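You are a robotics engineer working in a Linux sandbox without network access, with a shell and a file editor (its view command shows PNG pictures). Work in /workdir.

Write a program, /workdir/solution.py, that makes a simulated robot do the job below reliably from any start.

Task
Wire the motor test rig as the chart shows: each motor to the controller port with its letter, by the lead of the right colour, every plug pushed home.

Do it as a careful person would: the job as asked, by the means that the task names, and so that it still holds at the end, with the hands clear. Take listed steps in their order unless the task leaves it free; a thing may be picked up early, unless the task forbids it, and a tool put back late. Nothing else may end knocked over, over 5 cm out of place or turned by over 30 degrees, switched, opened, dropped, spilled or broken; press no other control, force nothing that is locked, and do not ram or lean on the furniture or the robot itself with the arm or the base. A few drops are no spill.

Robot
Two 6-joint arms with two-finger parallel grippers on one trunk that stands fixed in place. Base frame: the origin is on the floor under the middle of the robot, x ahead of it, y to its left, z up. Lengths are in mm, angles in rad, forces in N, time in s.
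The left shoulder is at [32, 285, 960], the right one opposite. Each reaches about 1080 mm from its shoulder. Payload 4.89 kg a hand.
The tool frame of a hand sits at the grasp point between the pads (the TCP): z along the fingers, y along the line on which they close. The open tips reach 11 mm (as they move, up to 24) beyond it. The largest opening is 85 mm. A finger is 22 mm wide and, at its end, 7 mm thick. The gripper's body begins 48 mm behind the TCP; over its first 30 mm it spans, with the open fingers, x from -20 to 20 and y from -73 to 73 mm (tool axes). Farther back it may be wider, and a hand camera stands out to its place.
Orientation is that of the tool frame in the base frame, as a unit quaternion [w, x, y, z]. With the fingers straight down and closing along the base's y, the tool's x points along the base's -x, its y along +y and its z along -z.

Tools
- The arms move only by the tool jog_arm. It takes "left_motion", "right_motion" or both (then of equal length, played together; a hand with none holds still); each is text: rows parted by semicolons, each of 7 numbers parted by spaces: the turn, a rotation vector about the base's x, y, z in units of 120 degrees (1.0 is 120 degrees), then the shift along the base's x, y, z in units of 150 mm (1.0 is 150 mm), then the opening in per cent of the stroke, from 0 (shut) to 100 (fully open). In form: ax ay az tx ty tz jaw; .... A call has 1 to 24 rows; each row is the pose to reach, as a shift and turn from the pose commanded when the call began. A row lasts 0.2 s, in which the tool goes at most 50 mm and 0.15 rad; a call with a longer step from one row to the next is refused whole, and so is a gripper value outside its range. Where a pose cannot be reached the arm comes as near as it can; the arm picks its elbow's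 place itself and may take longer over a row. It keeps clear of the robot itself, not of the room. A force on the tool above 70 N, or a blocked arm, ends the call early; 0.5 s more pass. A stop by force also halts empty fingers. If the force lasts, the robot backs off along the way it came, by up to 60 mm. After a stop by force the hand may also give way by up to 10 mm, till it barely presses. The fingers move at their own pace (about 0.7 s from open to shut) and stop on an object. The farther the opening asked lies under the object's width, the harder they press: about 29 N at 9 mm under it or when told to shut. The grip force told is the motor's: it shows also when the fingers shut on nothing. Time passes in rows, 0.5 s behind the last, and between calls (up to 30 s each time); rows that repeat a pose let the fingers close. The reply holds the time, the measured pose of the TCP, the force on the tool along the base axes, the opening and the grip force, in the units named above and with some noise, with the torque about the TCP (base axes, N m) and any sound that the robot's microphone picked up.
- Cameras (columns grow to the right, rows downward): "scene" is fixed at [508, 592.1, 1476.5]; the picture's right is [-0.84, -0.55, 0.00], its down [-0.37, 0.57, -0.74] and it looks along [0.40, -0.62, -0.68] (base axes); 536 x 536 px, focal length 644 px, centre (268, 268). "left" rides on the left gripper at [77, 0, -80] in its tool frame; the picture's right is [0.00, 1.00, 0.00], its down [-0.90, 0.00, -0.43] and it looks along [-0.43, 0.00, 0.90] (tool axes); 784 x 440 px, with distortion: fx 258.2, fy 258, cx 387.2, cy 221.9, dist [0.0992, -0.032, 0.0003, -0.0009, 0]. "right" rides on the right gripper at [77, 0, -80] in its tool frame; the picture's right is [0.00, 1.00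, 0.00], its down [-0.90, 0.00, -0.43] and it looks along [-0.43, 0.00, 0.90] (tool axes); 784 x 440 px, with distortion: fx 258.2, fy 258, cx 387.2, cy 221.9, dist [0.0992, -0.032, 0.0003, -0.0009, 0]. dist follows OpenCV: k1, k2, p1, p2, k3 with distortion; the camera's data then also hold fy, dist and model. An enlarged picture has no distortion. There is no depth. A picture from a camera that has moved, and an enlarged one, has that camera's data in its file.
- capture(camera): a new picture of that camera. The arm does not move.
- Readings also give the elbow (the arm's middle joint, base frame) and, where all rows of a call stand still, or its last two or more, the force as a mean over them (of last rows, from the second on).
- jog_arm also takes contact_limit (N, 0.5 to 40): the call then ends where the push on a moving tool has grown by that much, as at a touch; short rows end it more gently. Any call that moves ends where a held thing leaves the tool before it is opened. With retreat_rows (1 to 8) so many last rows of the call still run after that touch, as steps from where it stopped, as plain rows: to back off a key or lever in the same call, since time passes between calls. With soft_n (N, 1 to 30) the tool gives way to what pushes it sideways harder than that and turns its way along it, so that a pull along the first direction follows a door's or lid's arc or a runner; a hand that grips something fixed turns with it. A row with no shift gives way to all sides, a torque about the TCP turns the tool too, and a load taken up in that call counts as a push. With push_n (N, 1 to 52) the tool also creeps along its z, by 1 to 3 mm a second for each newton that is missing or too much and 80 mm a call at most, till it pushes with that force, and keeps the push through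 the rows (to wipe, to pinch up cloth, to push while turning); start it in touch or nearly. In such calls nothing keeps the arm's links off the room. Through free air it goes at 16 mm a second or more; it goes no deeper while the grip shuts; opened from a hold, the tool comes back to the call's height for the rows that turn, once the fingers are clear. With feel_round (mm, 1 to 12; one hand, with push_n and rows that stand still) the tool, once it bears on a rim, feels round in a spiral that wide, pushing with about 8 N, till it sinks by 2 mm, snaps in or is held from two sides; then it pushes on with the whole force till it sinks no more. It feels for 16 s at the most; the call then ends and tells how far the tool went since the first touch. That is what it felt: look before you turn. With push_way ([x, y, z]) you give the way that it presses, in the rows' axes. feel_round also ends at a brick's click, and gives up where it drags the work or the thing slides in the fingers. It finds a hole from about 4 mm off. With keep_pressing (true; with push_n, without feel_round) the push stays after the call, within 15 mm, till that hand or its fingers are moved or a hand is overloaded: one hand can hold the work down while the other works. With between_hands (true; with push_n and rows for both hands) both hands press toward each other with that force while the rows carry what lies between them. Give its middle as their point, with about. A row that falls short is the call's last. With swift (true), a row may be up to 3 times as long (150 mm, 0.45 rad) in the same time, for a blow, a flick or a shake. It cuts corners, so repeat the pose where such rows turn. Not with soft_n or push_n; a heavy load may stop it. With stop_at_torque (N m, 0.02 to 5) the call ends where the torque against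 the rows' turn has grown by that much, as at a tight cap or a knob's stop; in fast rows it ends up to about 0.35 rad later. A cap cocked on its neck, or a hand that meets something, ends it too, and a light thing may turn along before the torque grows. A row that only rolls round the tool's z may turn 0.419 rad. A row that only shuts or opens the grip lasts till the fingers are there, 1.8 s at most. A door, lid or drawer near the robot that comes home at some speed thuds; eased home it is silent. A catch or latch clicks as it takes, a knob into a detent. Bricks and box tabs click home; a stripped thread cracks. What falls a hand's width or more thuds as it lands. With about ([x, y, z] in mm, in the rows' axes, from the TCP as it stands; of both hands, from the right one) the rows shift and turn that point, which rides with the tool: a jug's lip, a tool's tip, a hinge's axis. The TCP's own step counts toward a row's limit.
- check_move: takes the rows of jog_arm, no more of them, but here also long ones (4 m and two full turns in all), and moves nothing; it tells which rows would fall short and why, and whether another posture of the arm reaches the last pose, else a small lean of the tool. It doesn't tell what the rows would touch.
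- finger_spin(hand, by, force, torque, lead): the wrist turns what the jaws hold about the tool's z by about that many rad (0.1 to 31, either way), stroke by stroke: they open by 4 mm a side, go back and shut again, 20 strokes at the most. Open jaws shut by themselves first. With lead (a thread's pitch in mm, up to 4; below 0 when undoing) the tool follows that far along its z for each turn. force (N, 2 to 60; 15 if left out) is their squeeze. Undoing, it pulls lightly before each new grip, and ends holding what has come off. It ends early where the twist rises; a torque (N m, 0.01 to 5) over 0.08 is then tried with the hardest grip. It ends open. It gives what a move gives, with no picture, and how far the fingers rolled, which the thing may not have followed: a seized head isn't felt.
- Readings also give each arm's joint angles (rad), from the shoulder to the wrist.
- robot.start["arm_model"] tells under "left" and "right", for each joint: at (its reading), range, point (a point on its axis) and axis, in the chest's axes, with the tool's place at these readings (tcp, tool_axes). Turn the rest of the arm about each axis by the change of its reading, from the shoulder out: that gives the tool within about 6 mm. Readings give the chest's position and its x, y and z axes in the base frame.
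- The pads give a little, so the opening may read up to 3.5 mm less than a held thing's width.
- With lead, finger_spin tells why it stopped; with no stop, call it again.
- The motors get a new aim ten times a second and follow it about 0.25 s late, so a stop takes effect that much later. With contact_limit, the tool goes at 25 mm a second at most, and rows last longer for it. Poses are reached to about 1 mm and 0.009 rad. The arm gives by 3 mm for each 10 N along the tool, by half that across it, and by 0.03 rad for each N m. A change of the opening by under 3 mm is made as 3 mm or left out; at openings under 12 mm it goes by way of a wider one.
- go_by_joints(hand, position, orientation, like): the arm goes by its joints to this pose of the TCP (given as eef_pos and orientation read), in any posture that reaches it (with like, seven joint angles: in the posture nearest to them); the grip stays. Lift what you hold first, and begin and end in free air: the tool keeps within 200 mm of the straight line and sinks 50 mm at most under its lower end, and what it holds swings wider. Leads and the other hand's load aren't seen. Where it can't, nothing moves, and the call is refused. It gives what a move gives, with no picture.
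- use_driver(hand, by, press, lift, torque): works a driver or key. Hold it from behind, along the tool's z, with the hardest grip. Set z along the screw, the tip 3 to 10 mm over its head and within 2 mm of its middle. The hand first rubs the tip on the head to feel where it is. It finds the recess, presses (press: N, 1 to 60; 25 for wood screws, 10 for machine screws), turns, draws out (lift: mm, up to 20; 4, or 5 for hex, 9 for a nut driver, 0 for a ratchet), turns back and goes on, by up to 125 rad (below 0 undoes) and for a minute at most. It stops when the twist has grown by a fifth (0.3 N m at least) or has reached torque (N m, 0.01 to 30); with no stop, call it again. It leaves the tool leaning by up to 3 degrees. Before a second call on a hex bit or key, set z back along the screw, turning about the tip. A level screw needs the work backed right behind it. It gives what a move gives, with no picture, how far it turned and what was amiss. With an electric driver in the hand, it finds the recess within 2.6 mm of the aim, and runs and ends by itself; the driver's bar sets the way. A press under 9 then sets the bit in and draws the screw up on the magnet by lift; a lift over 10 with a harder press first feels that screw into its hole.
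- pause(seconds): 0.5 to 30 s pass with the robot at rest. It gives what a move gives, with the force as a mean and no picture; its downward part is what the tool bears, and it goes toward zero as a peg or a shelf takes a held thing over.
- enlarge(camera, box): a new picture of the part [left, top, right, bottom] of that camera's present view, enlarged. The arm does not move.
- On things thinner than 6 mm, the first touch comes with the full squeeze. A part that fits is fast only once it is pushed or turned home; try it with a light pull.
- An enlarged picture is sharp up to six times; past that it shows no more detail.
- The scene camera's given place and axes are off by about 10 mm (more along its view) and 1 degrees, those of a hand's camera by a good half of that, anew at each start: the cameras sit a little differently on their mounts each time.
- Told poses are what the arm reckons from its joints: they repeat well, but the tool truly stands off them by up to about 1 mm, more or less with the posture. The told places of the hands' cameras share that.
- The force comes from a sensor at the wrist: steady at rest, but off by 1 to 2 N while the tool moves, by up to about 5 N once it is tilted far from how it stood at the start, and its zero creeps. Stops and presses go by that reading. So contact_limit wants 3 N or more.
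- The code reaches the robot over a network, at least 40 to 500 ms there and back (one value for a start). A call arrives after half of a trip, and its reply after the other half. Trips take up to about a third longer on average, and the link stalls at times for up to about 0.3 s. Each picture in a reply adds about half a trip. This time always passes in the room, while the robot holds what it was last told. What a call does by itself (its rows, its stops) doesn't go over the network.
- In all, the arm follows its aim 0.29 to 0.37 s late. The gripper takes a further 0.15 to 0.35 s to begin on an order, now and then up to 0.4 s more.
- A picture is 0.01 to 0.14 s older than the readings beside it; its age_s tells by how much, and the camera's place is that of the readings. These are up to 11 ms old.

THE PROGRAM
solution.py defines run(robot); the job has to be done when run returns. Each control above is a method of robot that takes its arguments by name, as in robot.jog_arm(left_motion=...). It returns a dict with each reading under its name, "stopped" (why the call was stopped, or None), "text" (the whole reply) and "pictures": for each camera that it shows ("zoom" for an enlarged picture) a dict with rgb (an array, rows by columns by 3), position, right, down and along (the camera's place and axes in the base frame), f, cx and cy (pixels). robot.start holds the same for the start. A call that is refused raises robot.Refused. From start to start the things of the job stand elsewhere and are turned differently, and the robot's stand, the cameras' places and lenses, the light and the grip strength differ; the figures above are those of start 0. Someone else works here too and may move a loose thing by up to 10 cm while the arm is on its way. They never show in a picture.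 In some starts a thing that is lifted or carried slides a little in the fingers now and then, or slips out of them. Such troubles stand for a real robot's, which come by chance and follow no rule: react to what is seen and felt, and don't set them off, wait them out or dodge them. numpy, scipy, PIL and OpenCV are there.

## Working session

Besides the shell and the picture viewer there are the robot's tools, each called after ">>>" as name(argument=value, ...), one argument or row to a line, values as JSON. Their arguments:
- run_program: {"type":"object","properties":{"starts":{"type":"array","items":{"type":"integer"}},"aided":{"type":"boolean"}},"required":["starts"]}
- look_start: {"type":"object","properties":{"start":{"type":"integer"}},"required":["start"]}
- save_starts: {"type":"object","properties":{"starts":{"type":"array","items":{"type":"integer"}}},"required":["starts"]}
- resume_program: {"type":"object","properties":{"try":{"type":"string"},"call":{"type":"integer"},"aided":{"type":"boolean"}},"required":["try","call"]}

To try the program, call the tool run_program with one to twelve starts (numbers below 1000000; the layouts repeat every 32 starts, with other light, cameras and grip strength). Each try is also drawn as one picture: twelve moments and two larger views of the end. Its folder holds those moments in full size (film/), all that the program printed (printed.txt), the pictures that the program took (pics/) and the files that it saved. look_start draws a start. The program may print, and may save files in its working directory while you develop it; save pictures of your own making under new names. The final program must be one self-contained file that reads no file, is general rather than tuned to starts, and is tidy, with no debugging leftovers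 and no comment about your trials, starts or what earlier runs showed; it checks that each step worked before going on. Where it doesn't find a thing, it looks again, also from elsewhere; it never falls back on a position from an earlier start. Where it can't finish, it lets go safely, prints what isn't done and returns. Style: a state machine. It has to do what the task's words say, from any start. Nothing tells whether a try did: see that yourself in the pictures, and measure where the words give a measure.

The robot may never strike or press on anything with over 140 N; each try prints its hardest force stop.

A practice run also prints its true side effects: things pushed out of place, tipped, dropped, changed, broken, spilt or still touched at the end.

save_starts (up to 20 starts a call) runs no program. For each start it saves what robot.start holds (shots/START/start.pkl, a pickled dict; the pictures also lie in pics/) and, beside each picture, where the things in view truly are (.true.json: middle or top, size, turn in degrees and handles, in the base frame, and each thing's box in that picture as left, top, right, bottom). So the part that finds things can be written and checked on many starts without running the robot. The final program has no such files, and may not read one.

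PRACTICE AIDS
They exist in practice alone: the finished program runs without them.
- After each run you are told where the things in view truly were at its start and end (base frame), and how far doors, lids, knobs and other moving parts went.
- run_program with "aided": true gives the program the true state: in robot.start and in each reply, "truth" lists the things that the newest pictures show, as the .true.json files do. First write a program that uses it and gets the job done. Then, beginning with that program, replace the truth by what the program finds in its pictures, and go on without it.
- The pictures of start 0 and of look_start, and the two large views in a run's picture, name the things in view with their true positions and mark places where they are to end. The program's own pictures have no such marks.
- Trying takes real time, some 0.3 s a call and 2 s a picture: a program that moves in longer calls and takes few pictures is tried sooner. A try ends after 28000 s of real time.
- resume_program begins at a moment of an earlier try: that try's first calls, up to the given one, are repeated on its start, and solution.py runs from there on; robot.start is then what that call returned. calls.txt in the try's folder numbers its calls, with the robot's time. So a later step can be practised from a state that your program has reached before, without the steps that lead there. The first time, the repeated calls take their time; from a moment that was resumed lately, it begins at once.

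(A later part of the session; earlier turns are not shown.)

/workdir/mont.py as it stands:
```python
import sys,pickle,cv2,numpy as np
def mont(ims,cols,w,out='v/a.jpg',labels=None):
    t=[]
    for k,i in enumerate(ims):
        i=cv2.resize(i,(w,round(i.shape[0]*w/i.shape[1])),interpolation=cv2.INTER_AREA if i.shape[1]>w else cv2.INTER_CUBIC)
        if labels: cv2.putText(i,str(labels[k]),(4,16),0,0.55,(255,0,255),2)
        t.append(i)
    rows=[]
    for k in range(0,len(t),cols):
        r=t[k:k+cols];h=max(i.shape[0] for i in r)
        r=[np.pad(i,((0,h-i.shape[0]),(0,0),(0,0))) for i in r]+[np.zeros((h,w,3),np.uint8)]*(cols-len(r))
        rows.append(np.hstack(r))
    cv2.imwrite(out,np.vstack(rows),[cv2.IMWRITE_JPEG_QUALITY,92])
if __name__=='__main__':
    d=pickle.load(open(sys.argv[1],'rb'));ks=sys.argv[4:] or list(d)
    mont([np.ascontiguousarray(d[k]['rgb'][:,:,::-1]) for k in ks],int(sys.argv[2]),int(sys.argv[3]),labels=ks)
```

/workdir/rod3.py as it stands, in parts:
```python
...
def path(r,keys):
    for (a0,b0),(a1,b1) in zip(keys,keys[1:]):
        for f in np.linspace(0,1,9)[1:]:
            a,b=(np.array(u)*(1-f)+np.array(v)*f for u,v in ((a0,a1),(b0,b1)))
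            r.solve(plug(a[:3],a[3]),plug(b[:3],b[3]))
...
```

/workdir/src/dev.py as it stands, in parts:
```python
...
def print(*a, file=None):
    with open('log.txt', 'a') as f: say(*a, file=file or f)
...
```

```bash
cd /workdir && cat src/f_plug.py src/dev.py src/main.py mk.py lib.py lg.py pv.py pk.py t8.py
```

```text
# ---------------------------------------------------------------- plugs

# Plug frame: in the middle of the body's front face, z along the blade, x across the broad faces' width.
PLUG_WIDE, PLUG_THIN, PLUG_BODY, BLADE = 15.0, 10.0, 17.0, 7.0
PLUG_PARTS = [(np.array([0, 0, -PLUG_BODY / 2]), np.array([PLUG_WIDE, PLUG_THIN, PLUG_BODY]) / 2),
              (np.array([0, 0, BLADE / 2]), np.array([11.8, 4.8, BLADE]) / 2),
              (np.array([0, 0, -PLUG_BODY - 12]), np.array([2.6, 2.6, 12]))]
PINCH = 4.5  # so much of the body's front end is between the right fingers
BEVEL = 0.15
PLUG_MIDDLE = PLUG_PARTS[0][0]


def plug_edges():
    """Points on the edges of body and blade, with each edge's direction, its two faces' normals and its part."""
    rows = []
    for part, (middle, half) in enumerate(PLUG_PARTS[:2]):
        for along in range(3):
            first, second = np.eye(3)[(along + 1) % 3], np.eye(3)[(along + 2) % 3]
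            for a, b in itertools.product((first, -first), (second, -second)):
                if part == 0 or (a + b)[2] >= 0:
                    rows += [(middle + (a + b) * (half - BEVEL) + t * np.eye(3)[along], np.eye(3)[along], a, b, [part] * 3)
                             for t in np.linspace(1.2 - half[along], half[along] - 1.2, int(half[along] * 1.2) + 1)]
    points, directions, first, second, part = np.array(rows).transpose(1, 0, 2)
    return points, directions, first, second, part[:, 0]


PLUG_EDGES = plug_edges()


def finger_boxes(tool, gap):
    """Frames and half sizes of a hand's two finger ends, with a little to spare."""
    return [(tool @ Pose([0, side * (gap / 2 + 4), TIP - 24], np.eye(3)), np.array([12.2, 3.7, 25.2])) for side in (-1, 1)]


def crossing(start, way, half):
    """How far from their starts lines enter and leave a box round the origin."""
    ends = (np.array([-half, half])[:, None] - start) / (way + 1e-9)
    return ends.min(0).max(1), ends.max(0).min(1)


def visible_edges(view, plug, fingers=()):
    """The plug's edge points in view, their outward normals in the picture, and which outline the body."""
    points, directions, first, second, part = PLUG_EDGES
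    sight = plug.to_local(view.pose.p) - points
    sight /= np.linalg.norm(sight, axis=1, keepdims=True)
    facing = np.column_stack([np.sum(first * sight, 1), np.sum(second * sight, 1)])
    outline = facing.min(1) < 0
    shown = np.where(outline, facing.max(1) > 0, facing.min(1) > 0.15)
    start = points + (BEVEL + 0.05) * (first + second)
    for frame, half in [(plug @ Pose(middle, np.eye(3)), half) for middle, half in PLUG_PARTS] + list(fingers):
        enter, leave = crossing(frame.to_local(plug.to_world(start)), sight @ plug.R.T @ frame.R, half)
        shown &= (enter > leave) | (leave < 0)
    enter, leave = crossing(start - PLUG_PARTS[2][0], sight, PLUG_PARTS[2][1])
    shown &= enter > leave
    world = plug.to_world(points)
    shown &= view.shows(world)
    pixels = view.project(world[shown])
    along = view.project(plug.to_world(points + directions)[shown]) - pixels
    normals = along[:, ::-1] * [1, -1] / (np.linalg.norm(along, axis=1, keepdims=True) + 1e-9)
    outward = view.project(plug.to_world(points + first + second)[shown]) - pixels
    normals *= np.where(np.sum(normals * outward, 1, keepdims=True) < 0, -1, 1)
    return world[shown], pixels, normals, (outline & (part == 0))[shown]


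class Sighting:
    """A picture, prepared for finding plugs of one colour near a point."""

    def __init__(self, view, colour, near, fingers=()):
        self.view, self.scale, self.fingers = view, view.scale(near), fingers
        self.map = lead_map(view.rgb, colour, self.scale)
        self.tones = np.sqrt(blur(view.rgb, max(0.5, 0.12 * self.scale)) / WHITE + 0.01)

    def edge_offsets(self, plug, slip, reach, fine):
        """How far (mm) the picture's edges lie from the plug's, and how clear they are."""
        world, pixels, normals, outline = visible_edges(self.view, plug, self.fingers)
        if not fine:
            world, pixels, normals, outline = world[outline], pixels[outline], normals[outline], outline[outline]
        step, side = (0.125, 3) if fine else (0.5, 3)
        steps = np.arange(-round(reach / step) - side, round(reach / step) + side + 1) * step
        if not len(world):
            return world, normals, np.zeros(0), np.zeros(0)
        lines = pixels[:, None] + (slip + normals[:, None] * steps[:, None]) * self.scale

        def fall(profile):
            count = len(steps) - 2 * side
            return sum(profile[:, side - k:][:, :count] - profile[:, side + k:][:, :count]
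                       for k in range(1, side + 1)) / side

        if fine:
            contrast = np.linalg.norm(fall(sample(self.tones, lines)), axis=2)
            strength = contrast / (contrast.max(1, keepdims=True) + 0.03)
        else:
            strength = np.maximum(fall(sample(self.map, lines)), 0)
        offsets = steps[side:-side]
        strength = strength * np.exp(-0.5 * (offsets / reach) ** 2)
        best = strength.argmax(1)
        peak = np.maximum(strength - 0.7 * strength.max(1, keepdims=True), 0)
        peak *= np.abs(np.arange(len(offsets)) - best[:, None]) <= side
        return world, normals, peak @ offsets / (peak.sum(1) + 1e-9), strength.max(1)

    def fill(self, plug, slip=0.0):
        """How well the colour fills the plug's body and stops at its outline (0..1)."""
        _, pixels, normals, outline = visible_edges(self.view, plug, self.fingers)
        if outline.sum() < 6:
            return 0.0
        inside, outside = (sample(self.map, pixels[outline] + self.scale * (slip + d * normals[outline]))
                           for d in (-1.2, 1.5))
        return float(np.mean(inside) - np.mean(outside))

    def tail(self, plug, slip=0.0):
        """How well the colour shows where the cord leaves the plug (0..1)."""
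        pixels = self.view.project(plug.to_world([(0, 0, -PLUG_BODY - d) for d in (4, 8, 12, 16)]))
        return float(np.mean(sample(self.map, pixels + self.scale * slip)))


# A plug's pose; by how much (mm) each picture shows it aside of that; the share of its edges found in each.
Fit = collections.namedtuple("Fit", "plug slips agreement")


def fit_plug(sightings, plug, reaches, fine, firmness=(0.02,) * 6, slips=()):
    """Move a plug pose until its edges lie on the pictures'; firmness holds it to where it began.

    Each picture may slip a little as a whole, so that a swing or a camera's error does not twist the result.
    """
    start, count = plug, len(sightings)
    slips = np.vstack([np.reshape(slips, (-1, 2)), np.zeros((count - len(slips), 2))])
    firmness = np.r_[firmness, np.full(2 * count, 0.4 if count > 1 else 1e3)]
    for reach in reaches:
        middle, rows, offsets, weights = plug.to_world(PLUG_MIDDLE), [], [], []
        for n, sighting in enumerate(sightings):
            world, normals, offset, strength = sighting.edge_offsets(plug, slips[n], reach, fine)
            camera = sighting.view.pose
            v = camera.to_local(world)
            push = np.column_stack([normals, -np.sum(normals * v[:, :2], 1) / v[:, 2]]) @ camera.R.T
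            push *= (sighting.view.f / sighting.scale / v[:, 2])[:, None]
            rows.append(np.hstack([push @ plug.R, np.cross(world - middle, push) @ plug.R / 10,
                                   np.kron(np.eye(count)[n], normals)]))
            offsets.append(offset)
            weights.append(strength ** 2)
        ends = np.cumsum([len(offset) for offset in offsets])
        rows, offsets, weights = np.vstack(rows), np.concatenate(offsets), np.concatenate(weights)
        drift = np.r_[(middle - start.to_world(PLUG_MIDDLE)) @ plug.R, 10 * turn_between(start.R, plug.R) @ plug.R,
                      slips.ravel()]
        change = np.zeros(len(drift))
        for tolerance in (reach, reach / 2, reach / 4, reach / 4):
            trust = weights / (1 + ((offsets - rows @ change) / tolerance) ** 2)
            change = np.linalg.solve(rows.T * trust @ rows + np.diag(firmness + 0.03),
                                     rows.T * trust @ offsets - firmness * drift)
        plug = plug.turned(plug.R @ change[3:6] / 10, middle).shifted(plug.R @ change[:3])
        slips += change[6:].reshape(-1, 2)
        found = np.split(np.sqrt(weights) * (np.abs(offsets - rows @ change) < 0.3), ends[:-1])
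    return Fit(plug, slips, np.array([part.sum() / max(len(part), 1) for part in found]))


def polish(sightings, fit, reaches=(1.0, 0.7, 0.7, 0.5)):
    """The best of several fits that begin a little turned about the plug's axis."""
    fits = [fit_plug(sightings, fit.plug @ Pose(np.zeros(3), turn(Z * spin * DEG)), reaches, True, slips=fit.slips)
            for spin in (0, -4, 4, -9, 9)]
    return max(fits, key=lambda fit: fit.agreement.mean())


def find_plug(sightings, expected, reach):
    """The best fit for a plug that hangs within reach (mm) of the expected one, and its score."""
    steps = np.arange(-reach, reach + 1, 3.0)
    grid = expected.to_world(PLUG_MIDDLE) + np.stack(np.meshgrid(steps, steps, steps, indexing="ij"), -1)
    solids = [blur(cv2.erode(blur(s.map, 0.7 * s.scale), disc(2.8 * s.scale)), 1.5 * s.scale) * s.view.clear
              for s in sightings]
    score = np.prod([0.05 + s.view.sample(grid, solid) * s.view.shows(grid) for s, solid in zip(sightings, solids)], 0)
    peaks = np.argwhere((score == ndimage.maximum_filter(score, 7)) & (score > 0.25 ** len(sightings)))
    window = sheet(np.zeros(2), np.array([1, 0]), np.array([0, 1]), 17, 17, 1.0).reshape(-1, 2) + 0.5
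    best = (0.0, None)
    for peak in sorted(map(tuple, peaks), key=lambda p: -score[p])[:4]:
        masses = [sample(solid, s.view.project(grid[peak]) + window * s.scale) ** 2 + 1e-6
                  for s, solid in zip(sightings, solids)]
        slips = [mass @ window / mass.sum() for mass in masses]
        tilts = [np.zeros(3), *(0.5 * RING[::2] @ expected.R.T)]
        poses = [turn(tilt) @ expected.R @ turn(Z * spin) for tilt in tilts for spin in np.arange(4) * math.pi / 4]
        poses = [Pose(grid[peak] - R @ PLUG_MIDDLE, R) for R in poses]

        def looks(pose, slips):
            return np.mean([0.5 * s.fill(pose, d) + 0.3 * s.tail(pose, d) for s, d in zip(sightings, slips)])

        for pose in sorted(poses, key=lambda p: -looks(p, slips))[:8]:
            fit = fit_plug(sightings, pose, (5, 3, 2, 2), False, slips=slips)
            fit = fit_plug(sightings, fit.plug, (1.5, 1.0, 0.7), True, slips=fit.slips)
            merit = fit.agreement.mean() + looks(fit.plug, fit.slips) - 0.03 * max(0, np.abs(fit.slips).max() - 2)
            best = max(best, (merit, fit), key=lambda pair: pair[0])
    merit, fit = best
    if fit is not None:
        flip = Pose(np.zeros(3), turn(Z * math.pi * (fit.plug.R[:, 0] @ expected.R[:, 0] < 0)))
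        fit = polish(sightings, fit._replace(plug=fit.plug @ flip))
    return fit, merit


def squared(plug, across):
    """A plug turned so that the faces nearest to being square to a direction are so exactly."""
    shares = across @ plug.R
    axis = np.abs(shares).argmax()
    return plug.turned(cross(plug.R[:, axis] * np.sign(shares[axis]), across), plug.to_world(PLUG_MIDDLE))


def nose_grip(slant, side):
    """The tool pose in the plug's frame that pinches the narrow faces' front end, from one side and a little above."""
    R = axes(math.sin(slant) * Z - math.cos(slant) * side, Z)
    return Pose(-PINCH * Z - R @ [-11, 0, TIP - 9], R)


def plug_grip(slant, side, short=3.0):
    """The tool pose in the plug's frame: slanted from the plug's axis toward one side, the camera by the blade.

    The fingers' foremost corners stay short of the body's front face by so many mm.
    """
    R = axes(math.cos(slant) * Z - math.sin(slant) * side, Z)
    return Pose(-short * Z - R @ [11, 0, TIP], R)


def desc(p): return f"p={p.p} tilt={math.acos(np.clip(-p.R[2,2],-1,1))/DEG:.1f} nose={p.R[:,2]} wide_az={azimuth(p.R[:,0])/DEG:.1f}"
# ---- hooks
import pickle, time, os
_T0 = time.time()
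_N = [0]
TAG = ['']
np.set_printoptions(precision=2, suppress=True, linewidth=200)
say = print
def print(*a, file=None):
    with open('log.txt', 'a') as f: say(*a, file=file or f)
_look = Hands.look
def _save(name, obj):
    pickle.dump(obj, open(name, 'wb'))
def _dlook(self, hand, target, width):
    v = _look(self, hand, target, width)
    _N[0] += 1
    v.n = _N[0]
    import sys
    tag = sys._getframe(1).f_code.co_name
    rec = dict(n=v.n, tag=tag, note=TAG[0], hand=hand, jpg=cv2.imencode('.png', np.clip(v.rgb * self.white[hand] / WHITE + .5, 0, 255).astype(np.uint8)[:, :, ::-1])[1], white=self.white[hand], f=v.f, centre=v.centre, told=(v.told.p, v.told.R), pose=(v.pose.p, v.pose.R),
               tools={h: (self.measured(h).p, self.measured(h).R, self.gap(h)) for h in HANDS}, target=np.array(target), clock=self.reply['clock'])
    _save('v%03d.pkl' % v.n, rec)
    return v
Hands.look = _dlook
_play = Hands.play
def _dplay(self, paths, **o):
    import sys
    r = _play(self, paths, **o)
    with open('moves.txt', 'a') as f:
        fr = sys._getframe(1); names = []
        while fr and len(names) < 4: names.append(fr.f_code.co_name); fr = fr.f_back
        for h in paths:
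            print('#%d' % CALLS[0], '%.1f' % self.reply['clock'], 'rt%.0f' % (time.time() - _T0), '<'.join(names), h, len(paths[h]), paths[h][-1].p.round(1), self.measured(h).p, 'F', self.force(h), 'gap', self.gap(h), o or '', r or '',
              [l for l in self.reply['text'].split('\n') if not l.startswith(('left', 'right', 'chest', 'clock'))] or '', file=f)
    return r
Hands.play = _dplay

CALLS = [0]
RESUME = None
class _Counted:
    def __init__(self, robot): self._r = robot; self.start = robot.start; self.Refused = robot.Refused
    def __getattr__(self, name):
        f = getattr(self._r, name)
        def g(**k):
            r = f(**k)
            CALLS[0] += 1
            return r
        return g
class _P(pickle.Pickler):
    def persistent_id(self, o):
        if isinstance(o, _Counted): return 'robot'
        if isinstance(o, type) and globals().get(o.__name__) is o: return 'C' + o.__name__
class _U(pickle.Unpickler):
    def persistent_load(self, k): return _ROBOT[0] if k == 'robot' else globals()[k[1:]]
_ROBOT = [None]
def _checkpoint(job, name):
    import copy, io, zlib
    j = copy.copy(job); h = j.hands = copy.copy(job.hands); j.bench = j.lead = None
    h.reply = {k: v for k, v in h.reply.items() if k not in ('pictures', 'truth')}
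    h.lens = {k: dict(v, rgb=np.zeros(v['rgb'].shape[:2] + (0,))) for k, v in h.lens.items()}
    if j.room: j.room = copy.copy(j.room); j.room.hands = h
    b = io.BytesIO(); _P(b, 1).dump((j, name, CALLS[0], _N[0]))
    open('state_%03d_%s.bin' % (CALLS[0], name), 'wb').write(zlib.compress(b.getvalue()))
def begin(robot):
    import io, zlib
    robot = _ROBOT[0] = _Counted(robot)
    if RESUME is None:
        job = Job(robot); return job, job.find_rig
    job, name, CALLS[0], _N[0] = _U(io.BytesIO(zlib.decompress(RESUME))).load()
    print('resumed', name, np.array(robot.start.get('left_eef_pos', [0, 0, 0])) - job.hands.reply['left_eef_pos'], np.array(robot.start.get('right_eef_pos', [0, 0, 0])) - job.hands.reply['right_eef_pos'])
    return job, getattr(job, name)
def truth_of(job, cam='left'):
    t = job.hands.robot.capture(camera=cam).get('truth') or []
    return [(x['centre'], x.get('yaw'), x.get('tilt')) for x in (t['things'] if isinstance(t, dict) else t) if x['name'] == job.colour + ' plug']
PEEK = []
def peek(job, name, width=620):
    robot = job.hands.robot
    s = job.__dict__.get('scene')
    if s is None:
        s = robot.capture(camera='scene')['pictures']['scene']; s = job.scene = {k: v for k, v in s.items() if k != 'rgb'}
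    d = job.rig.to_world([10, -90, 170]) - s['position']
    v = np.array([d @ s['right'], d @ s['down'], d @ s['along']])
    c = v[:2] / v[2] * s['f'] + [s['cx'], s['cy']]; h = min(width / 2 * s['f'] / v[2], 267)
    c = np.clip(c, h, 536 - h)
    p = robot.enlarge(camera='scene', box=[int(x) for x in (*(c - h), *(c + h))])['pictures']['zoom']
    cv2.imwrite('peek_%03d_%s.jpg' % (CALLS[0], name), p['rgb'][:, :, ::-1])
def steps(job, state, until=None):
    while state is not None and state.__name__ != until:
        TAG[0] = job.colour
        _checkpoint(job, state.__name__)
        print('--', state.__name__, job.colour, 'call', CALLS[0], 'pic', _N[0] + 1, 't', job.hands.reply['clock'])
        name = state.__name__
        state = state()
        if name in PEEK: peek(job, name)
    if state is not None: _checkpoint(job, state.__name__)
    return state
def resync(job, robot):
    h = job.hands; h.reply = robot.start
    for k in HANDS: h.aim[k] = h.measured(k)
def said(job): return [l[:90] for l in job.hands.reply["text"].split("\n") if not l.startswith(("left", "right", "chest", "clock"))]

PEEK += ['plug_port']
def run(robot):
    job, state = begin(robot)
    try:
        steps(job, state)
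    except Setback as e:
        import traceback; print(traceback.format_exc()[-700:]); peek(job, 'fail'); say('SETBACK', job.colour, e)
    say('todo', job.todo, 'real', round(time.time() - _T0))
#!/usr/bin/env python3
"""mk.py main.py [state.bin]"""
import sys,glob,py_compile
t=''.join(open(f).read() for f in sorted(glob.glob('/workdir/src/[a-h]_*.py')))
if len(sys.argv)>1:
    t+=open('/workdir/src/dev.py').read()
    if len(sys.argv)>2: t+='RESUME = %r\n'%open(glob.glob(sys.argv[2])[0],'rb').read()
    t+=open(sys.argv[1]).read()
open('/workdir/solution.py','w').write(t);py_compile.compile('/workdir/solution.py',doraise=True)
import glob,pickle,os,time
for _f in sorted(glob.glob('/workdir/src/[a-h]_*.py')):
    if os.path.basename(_f)[1]=='_': exec(compile(open(_f).read(),_f,'exec'))
from mont import mont
np.set_printoptions(precision=2,suppress=True,linewidth=200)
def load(run,n):
    r=pickle.load(open(glob.glob(f'/workdir/runs/{run}')[0]+f'/v{n:03d}.pkl','rb'))
    v=View.__new__(View);v.rgb=cv2.imdecode(r['jpg'],1)[:,:,::-1].astype(np.float32);v.rgb=(v.rgb*(WHITE/r.get('white',WHITE))).astype(np.float32);v.f=r['f'];v.centre=r['centre']
    v.told=Pose(*r['told']);v.pose=Pose(*r['pose']);v.r=r;v.n=n;v.hand=r['hand'];v.tag=r['tag']
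    v.tools={h:Pose(*t[:2]) for h,t in r['tools'].items()};v.gaps={h:t[2] for h,t in r['tools'].items()}
    v.clear=np.ones(v.rgb.shape[:2],np.float32);v.hide(placed(v.tools[v.hand],hand_balls(v.gaps[v.hand])[:FINGER_BALLS]))
    return v
def loadall(run): return [load(run,int(f[-7:-4])) for f in sorted(glob.glob(f'/workdir/runs/{run}/v???.pkl'))]
def bgr(v): return np.ascontiguousarray(np.clip(v.rgb if hasattr(v,'rgb') else v,0,255).astype(np.uint8)[:,:,::-1])
def dots(im,uv,col=(255,0,255),r=2):
    for u in np.reshape(uv,(-1,2)): cv2.circle(im,(int(u[0]*8),int(u[1]*8)),int(r*8),col,-1,cv2.LINE_AA,3)
    return im
def crop(v,plug,w=50,edges=True,extra=None):
    c=v.project(plug.to_world(PLUG_MIDDLE));s=v.scale(plug.p);k=300/(w*s)
    M=np.array([[k,0,150-k*c[0]],[0,k,150-k*c[1]]]);im=cv2.warpAffine(bgr(v),M,(300,300),flags=cv2.INTER_CUBIC)
    if edges: dots(im,visible_edges(v,plug)[1]*k+M[:,2],r=.9)
    if extra is not None: dots(im,v.project(extra)*k+M[:,2],(0,255,255),r=1.2)
    return im
exec(open('/workdir/src/dev.py').read().split('# ---- hooks')[0])
import sys,re,glob
for run in sys.argv[2:]:
  for d in sorted(glob.glob(f'/workdir/runs/{run}')):
    print('==',d.split('/')[-1])
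    for l in open(d+'/log.txt'):
        if re.match(sys.argv[1],l):
            l=re.sub(r'(\d\.\d\d)\d+',r'\1',l.rstrip());l=re.sub(r' +',' ',l).replace("the left tool went since the first touch: ","").replace("'stopped in row 3 (left hand): it sank and bears again, or is held from two sides; the comm'","sank")
            print(l[:170])
import sys
exec(open('lib.py').read())
run=sys.argv[1];ns=[int(x) for x in sys.argv[4:]]
A=[load(run,n) for n in ns]
mont([bgr(v) for v in A],int(sys.argv[2]),int(sys.argv[3]),labels=[f'{v.n} {v.tag}' for v in A])
import sys,glob,cv2,os
from mont import mont
fs=sorted(glob.glob(f'/workdir/runs/{sys.argv[1]}/peek_*.jpg'))
if len(sys.argv)>4: fs=fs[int(sys.argv[4]):int(sys.argv[5])]
mont([cv2.imread(f) for f in fs],int(sys.argv[2]),int(sys.argv[3]),labels=[os.path.basename(f)[5:-4] for f in fs])
exec(open('lib.py').read())
import zlib,io
class _U(pickle.Unpickler):
    def persistent_load(self, k): return None if k == 'robot' else globals()[k[1:]]
def state(f): return _U(io.BytesIO(zlib.decompress(open(glob.glob(f)[0],'rb').read()))).load()[0]
if __name__=='__main__':
  job=state('runs/013_start13/state_044_regrip.bin')
  print(job.rig.p,job.yaw/DEG,{h:(m.p,turn_between(np.eye(3),m.R)/DEG) for h,m in job.hands.mount.items()})
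  run='013_start13'
  ims=[]
  for n in (16,17):
    v=load(run,n);im=bgr(v);dots(im,v.project(job.rig.to_world(SOCKETS)));ims.append(im)
  A=[load(run,n) for n in (16,17)]
  top=A[0].tools['left']
  e=Pose([893,33,824],axes([-0.1,0,-1],heading(25*DEG)))
  mids=[]
  for v,px in zip(A,((404/800*784,104/800*784),(401/800*784,76/800*784))):
    r=unit(v.rays(np.array(px)));mids.append((v.pose.p,r))
  (a,r),(b,s)=mids;t=np.linalg.lstsq(np.c_[r,-s],b-a,rcond=None)[0];print(a+t[0]*r,b+t[1]*s,t)
  mont(ims,2,800)
```

View /workdir/v/a.jpg

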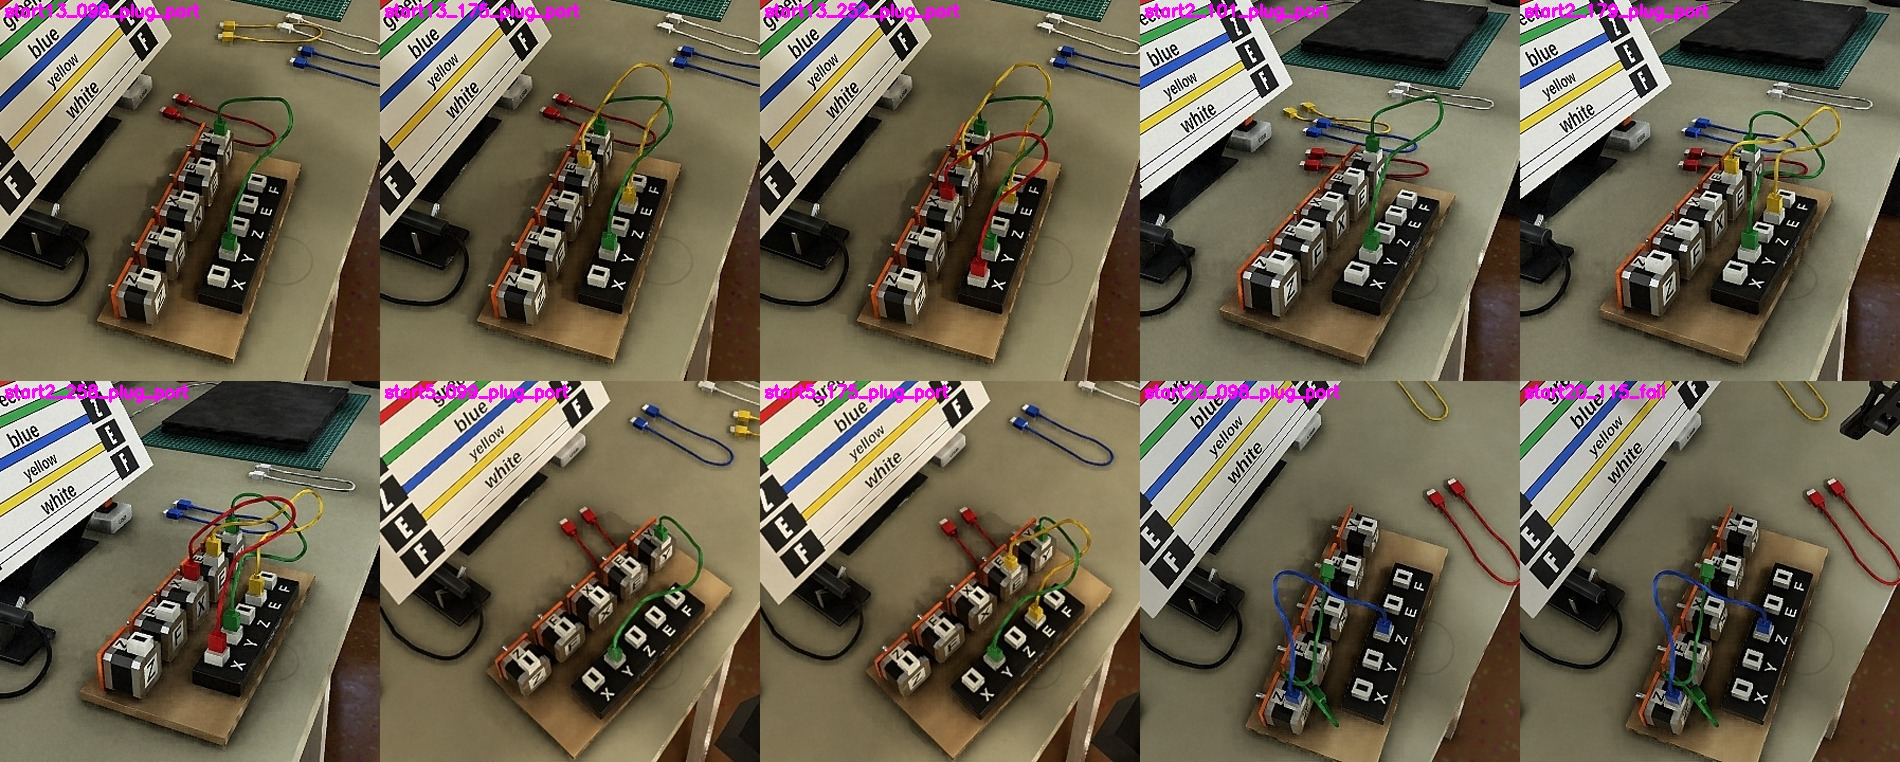

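```bash
cd /workdir && cat runs/024_start20/log.txt | cut -c1-200 | head -60; ls runs/024_start20 | head -80; cat src/c_chart.py | head -30; cat tr.py
```

```text
-- find_rig None call 0 pic 1 t 0.0
-- measure_rig None call 2 pic 2 t 2.0
-- study_chart None call 18 pic 9 t 33.3
-- choose_lead None call 21 pic 10 t 39.3
-- pick_cord blue call 25 pic 12 t 45.0
touch 1.054606699048577 -0.5857732150785356 lean 0.0 [ 0.2 -0.1  1.3]
gap 2.9 [ 0.1 -0.2  0.6]
-- lift_lead blue call 32 pic 13 t 56.1
-- take_first blue call 33 pic 13 t 60.2
plug fit 1.504385891325649 (array([0.72, 0.88]), array([-0.08, -0.1 ,  0.03,  0.13]))
A p=[  -0.46   32.08 -225.13] tilt=10.1 nose=[-0.17 -0.04 -0.98] wide_az=-103.0
close fit [0.71 0.88 0.87] [-0.35  0.15  0.34] [ 0.09  0.05 -0.09] [ 0.19 -0.15 -0.02  0.14 -0.11 -0.12] p=[848.76 -47.77 874.85] tilt=10.2 nose=[-0.17 -0.04 -0.98] wide_az=-103.1 0.9904636740684509
force [ 0.  -0.1  0.6] [-0.24  0.18  0.07]
gap 14.8
held [0.61] [-0.12 -3.88 -0.91] [ 0.2   0.37 -0.09]
-- let_hang blue call 43 pic 17 t 76.0
-- pinch_second blue call 47 pic 17 t 85.5
plug fit 1.4509706295016032 (array([0.82, 0.75]), array([-0.04,  0.22, -0.08, -0.22]))
B p=[ -73.29   15.02 -223.5 ] tilt=8.4 nose=[-0.06  0.13 -0.99] wide_az=-110.7 149.99999999998778
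close fit [0.83 0.75 0.74] [-0.14 -0.34 -0.15] [-0.11 -0.11  0.12] [-0.2   0.53  0.13  0.06 -0.58 -0.47] p=[811.14  -9.62 956.  ] tilt=8.3 nose=[-0.06  0.13 -0.99] wide_az=-110.6 0.339632123708725
force [0.7 2.3 2.7] [0.11 0.22 0.12]
gap 15.1
held [0.64] [0.99 0.74 1.61] [0.04 0.19 0.04]
-- plug_motor blue call 57 pic 21 t 104.7
rig [0.01 0.5  0.  ] -0.058551573134870485 [0 1 2 3 4 5]
True
held [0.33] [0.13 2.71 0.41] [-0.02  0.02  0.03]
before [ 0.2 -0.1  0.2]
pushed [ 0.77  1.15 -3.92] [-3.5 -1.   3.5] ['the left tool went since the first touch: [0.3, 2.6, -9.0]', 'heard: snap', 'stopped in row 3 (left hand): it sank and bears again, or is held from two si
backed False [-0.3 -0.7 -1. ]
-- take_second blue call 67 pic 24 t 132.2
plug fit 1.5423019495002057 (array([0.7 , 0.86]), array([ 0.02, -0.32, -0.24,  0.24]))
B2 p=[764.36 248.53 855.39] tilt=5.8 nose=[-0.07 -0.07 -0.99] wide_az=-12.0 [-0.44  0.16  0.87] [ 0.65  2.72 -2.06]
close fit [0.71 0.87 0.7 ] [ 0.12 -0.35 -0.01] [-0.15 -0.8  -0.13] [ 0.11 -0.5   0.06  0.35 -0.45  0.  ] p=[764.48 248.18 855.38] tilt=5.4 nose=[-0.06 -0.07 -1.  ] wide_az=-12.2 0.584566593170166
force [ 0.7 -0.7  0.2] [0.05 0.57 0.48]
gap 10.1
held [0.47] [ 0.18  0.08 -0.34] [ 0.05 -0.01 -0.04]
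-- plug_port blue call 81 pic 28 t 155.8
rig [-0.3  -0.84  0.  ] 0.059489614899516756 [0 1 2 3 4 9]
True
held [0.61] [-0.82  0.07  0.61] [ 0.15 -0.03 -0.02]
before [ 0.8 -1.2  0.9]
pushed [ 0.96  0.06 -6.09] [-1.7 -3.1  4.4] ['the left tool went since the first touch: [-2.1, -0.7, -13.5]', 'heard: snap', 'stopped in row 3 (left hand): it sank and bears again, or is held from two
backed False [ 1.5 -1.4  0.2]
out [ 1.6 -1.2  0.1]
-- choose_lead blue call 98 pic 32 t 185.2
Traceback (most recent call last):
  File "solution.py", line 1602, in run
    steps(job, state)
    ~~~~~^^^^^^^^^^^^
  File "solution.py", line 1589, in steps
    state = state()
  File "solution.py", line 1226, in choose_lead
    self.bench, leads = self.find_lead(colour)
                        ~~~~~~~~~~~~~~^^^^^^^^
  File "solution.py", line 1219, in find_lead
    raise Setback(f"could not find the {colour} lead")
<run_path>.Setback: could not find the green lead

calls.txt
film
film.png
log.txt
moves.txt
peek_098_plug_port.jpg
peek_115_fail.jpg
pics
printed.txt
solution.py
state_000_find_rig.bin
state_002_measure_rig.bin
state_018_study_chart.bin
state_021_choose_lead.bin
state_025_pick_cord.bin
state_032_lift_lead.bin
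state_033_take_first.bin
state_043_let_hang.bin
state_047_pinch_second.bin
state_057_plug_motor.bin
state_067_take_second.bin
state_081_plug_port.bin
state_098_choose_lead.bin
v001.pkl
v002.pkl
v003.pkl
v004.pkl
v005.pkl
v006.pkl
v007.pkl
v008.pkl
v009.pkl
v010.pkl
v011.pkl
v012.pkl
v013.pkl
v014.pkl
v015.pkl
v016.pkl
v017.pkl
v018.pkl
v019.pkl
v020.pkl
v021.pkl
v022.pkl
v023.pkl
v024.pkl
v025.pkl
v026.pkl
v027.pkl
v028.pkl
v029.pkl
v030.pkl
v031.pkl
v032.pkl
v033.pkl
v034.pkl
v035.pkl
v036.pkl
v037.pkl
v038.pkl
v039.pkl


# ---------------------------------------------------------------- letters and the chart

STROKES = {"X": [(0, 0, 1, 1), (1, 0, 0, 1)],
           "Y": [(0, 0, .5, .55), (1, 0, .5, .55), (.5, .55, .5, 1)],
           "Z": [(0, 0, 1, 0), (1, .05, 0, .95), (0, 1, 1, 1)],
           "E": [(0, 0, 0, 1), (0, 0, 1, 0), (0, .5, .9, .5), (0, 1, 1, 1)],
           "F": [(0, 0, 0, 1), (0, 0, 1, 0), (0, .52, .9, .52)]}
LETTERS = list(STROKES)
COLOURS = {"red": (.8, .11, .12), "green": (.19, .57, .24), "blue": (.12, .29, .78), "yellow": (.97, .82, .17),
           "white": (1, 1, 1)}
TILE_SPAN, TILE_PITCH = 300.0, 42.3  # between the chart's two columns of letter tiles, and between its rows


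def glyph_vector(mask):
    cut = mask[rows.min():rows.max() + 1, columns.min():columns.max() + 1].astype(np.float32)
    small = blur(cv2.resize(cut, (20, 20), interpolation=cv2.INTER_AREA), 1.0)
    return unit(small.ravel() - small.mean())


def letter_scores(ink):
    """How well the main mark in an upright patch (ink is high) fits each letter."""
    rows, columns = ink.shape
    core = ink[rows // 5:-rows // 5, columns // 5:-columns // 5]
    labels, count = ndimage.label(ink > np.mean(np.percentile(core, [8, 92])))
    inner = labels[rows // 4:-rows // 4, columns // 4:-columns // 4]
    if not count or not inner.any():
        return np.zeros(len(LETTERS))
import json,pickle,numpy as np
def truth(s):
    T={}
    for c in ('scene','left','right'):
        for t in json.load(open(f'shots/{s}/pics/000_{c}.true.json'))['things']:
            T[(t['name'],tuple(t['centre']))]=t
    return list(T.values())
if __name__=='__main__':
  for s in range(32):
    T=truth(s)
    r=[t for t in T if 'rig' in t['name']][0]
    d=pickle.load(open(f'shots/{s}/start.pkl','rb'))
    print(s,'rig',r['centre'],r['yaw'],r['size'],'|',' '.join(f"{t['name'][0]}({t['centre'][0]:.0f},{t['centre'][1]:.0f},{t['yaw']:.0f}{'' if abs(t['tilt']-90)<4 and t['centre'][2]<757 else ' t%d z%d'%(t['tilt'],t['centre'][2])})" for t in T if 'plug' in t['name']), set(t['name'] for t in T if 'plug' not in t['name'] and 'lead' not in t['name'] and 'rig' not in t['name']) or '', d['chest position'][2])
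```

```bash
cd /workdir && python pv.py 024_start20 4 480 9 10 11 12 13 14 15 16 17 18 19 20
```

```text
(no output)
```

View /workdir/v/a.jpg

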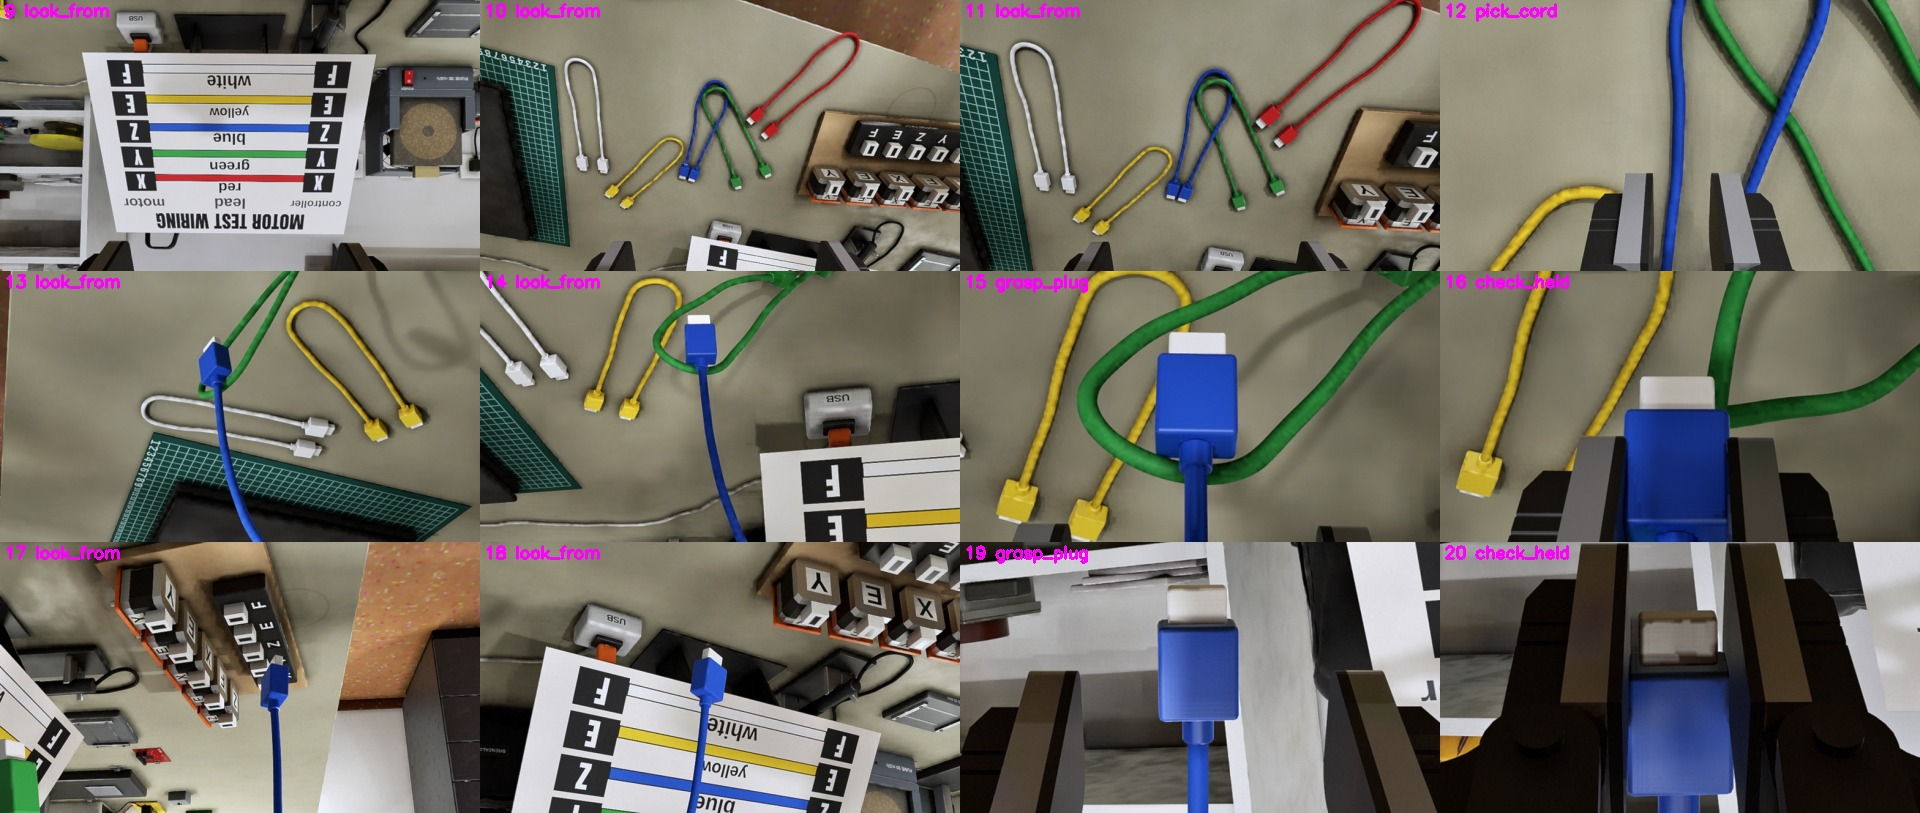

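```bash
cd /workdir && ls runs/024_start20/film; grep -E '^#(2[0-9]|3[0-9]) ' runs/024_start20/moves.txt | cut -c1-220; python - <<'E'
exec(open('lib.py').read())
fs=sorted(glob.glob('runs/024_start20/film/*'))
print(fs)
ims=[cv2.imread(f) for f in fs]
print([i.shape for i in ims])
mont(ims[2:8],3,620,labels=[os.path.basename(f) for f in fs[2:8]])
E
```

```text
00_0s.png
01_16s.png
02_37s.png
03_48s.png
04_67s.png
05_79s.png
06_100s.png
07_124s.png
08_148s.png
09_173s.png
10_197s.png
11_213s.png
#21 39.3 rt42 go<move<travel<study_chart left 7 [ 634.6  400.  1039.6] [ 634.1  400.3 1040.2] F [ 1.  -0.9  0.8] gap 85.1   
#22 42.1 rt44 go<move<travel<look_from right 10 [ 813.6  -55.8 1090.8] [ 813.8  -55.3 1090.6] F [-0.9  0.5 -0.6] gap 85.1   
#24 45.0 rt48 go<move<travel<look_from right 6 [853.2 -69.3 989.9] [853.3 -68.8 989.9] F [0.2 0.6 0.9] gap 85.1   
#26 48.3 rt52 go<move<travel<pick_cord right 8 [898.9 -74.6 818.3] [898.6 -74.6 818. ] F [ 0.6 -0.2  0.6] gap 14.4   
#28 50.0 rt55 go<move<pick_cord<steps right 3 [898.9 -75.2 784.3] [898.9 -75.4 784.9] F [ 1.2 -0.2  0.9] gap 14.4   
#29 51.6 rt57 feel<pick_cord<steps<run right 4 [898.9 -75.2 765.3] [898.6 -75.3 774.4] F [ 0.2 -0.1  1.3] gap 14.4 {'contact_limit': 4.0} stopped in row 4 (right hand): the force on the tool changed by as much as was ask
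#30 52.8 rt58 go<move<pick_cord<steps right 1 [898.6 -75.3 775.1] [898.7 -75.3 774.7] F [-0.1  0.   0.6] gap 14.4   
#31 54.5 rt62 jaws<pick_cord<steps<run right 3 [898.6 -75.3 775.1] [898.7 -75.6 775.3] F [ 0.1 -0.2  0.6] gap 2.9   
#32 56.1 rt68 go<move<pick_cord<steps right 4 [898.6 -75.3 820.1] [898.4 -74.9 820. ] F [0.6 0.3 0. ] gap 2.9   
#33 60.2 rt81 go<move<travel<lift_lead right 16 [ 849.6  -80.  1099.6] [ 849.7  -79.7 1099.6] F [0.3 1.  0. ] gap 2.9   
#34 63.6 rt92 go<move<travel<look_from left 13 [ 827.1   52.1 1061.1] [ 826.6   52.2 1061.1] F [-0.6  0.3  0. ] gap 60.5   
#36 66.7 rt102 go<move<travel<look_from left 10 [ 707.2  -12.7 1105.3] [ 706.5  -12.2 1105.6] F [ 0.9 -0.8  0.2] gap 60.5   
#37 68.5 rt106 go<move<travel<look_from left 5 [ 749.6  -20.1 1050.1] [ 749.8  -20.1 1050. ] F [ 0.5 -0.8  0.1] gap 60.5   
#39 71.2 rt114 go<move<travel<grasp_plug left 6 [827.9 -36.8 947.9] [827.6 -36.7 948.1] F [ 0.2 -0.4  0.3] gap 35.3   
['runs/024_start20/film/00_0s.png', 'runs/024_start20/film/01_16s.png', 'runs/024_start20/film/02_37s.png', 'runs/024_start20/film/03_48s.png', 'runs/024_start20/film/04_67s.png', 'runs/024_start20/film/05_79s.png', 'runs/024_start20/film/06_100s.png', 'runs/024_start20/film/07_124s.png', 'runs/024_start20/film/08_148s.png', 'runs/024_start20/film/09_173s.png', 'runs/024_start20/film/10_197s.png', 'runs/024_start20/film/11_213s.png']
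[(400, 640, 3), (400, 640, 3), (400, 640, 3), (400, 640, 3), (400, 640, 3), (400, 640, 3), (400, 640, 3), (400, 640, 3), (400, 640, 3), (400, 640, 3), (400, 640, 3), (400, 640, 3)]
```

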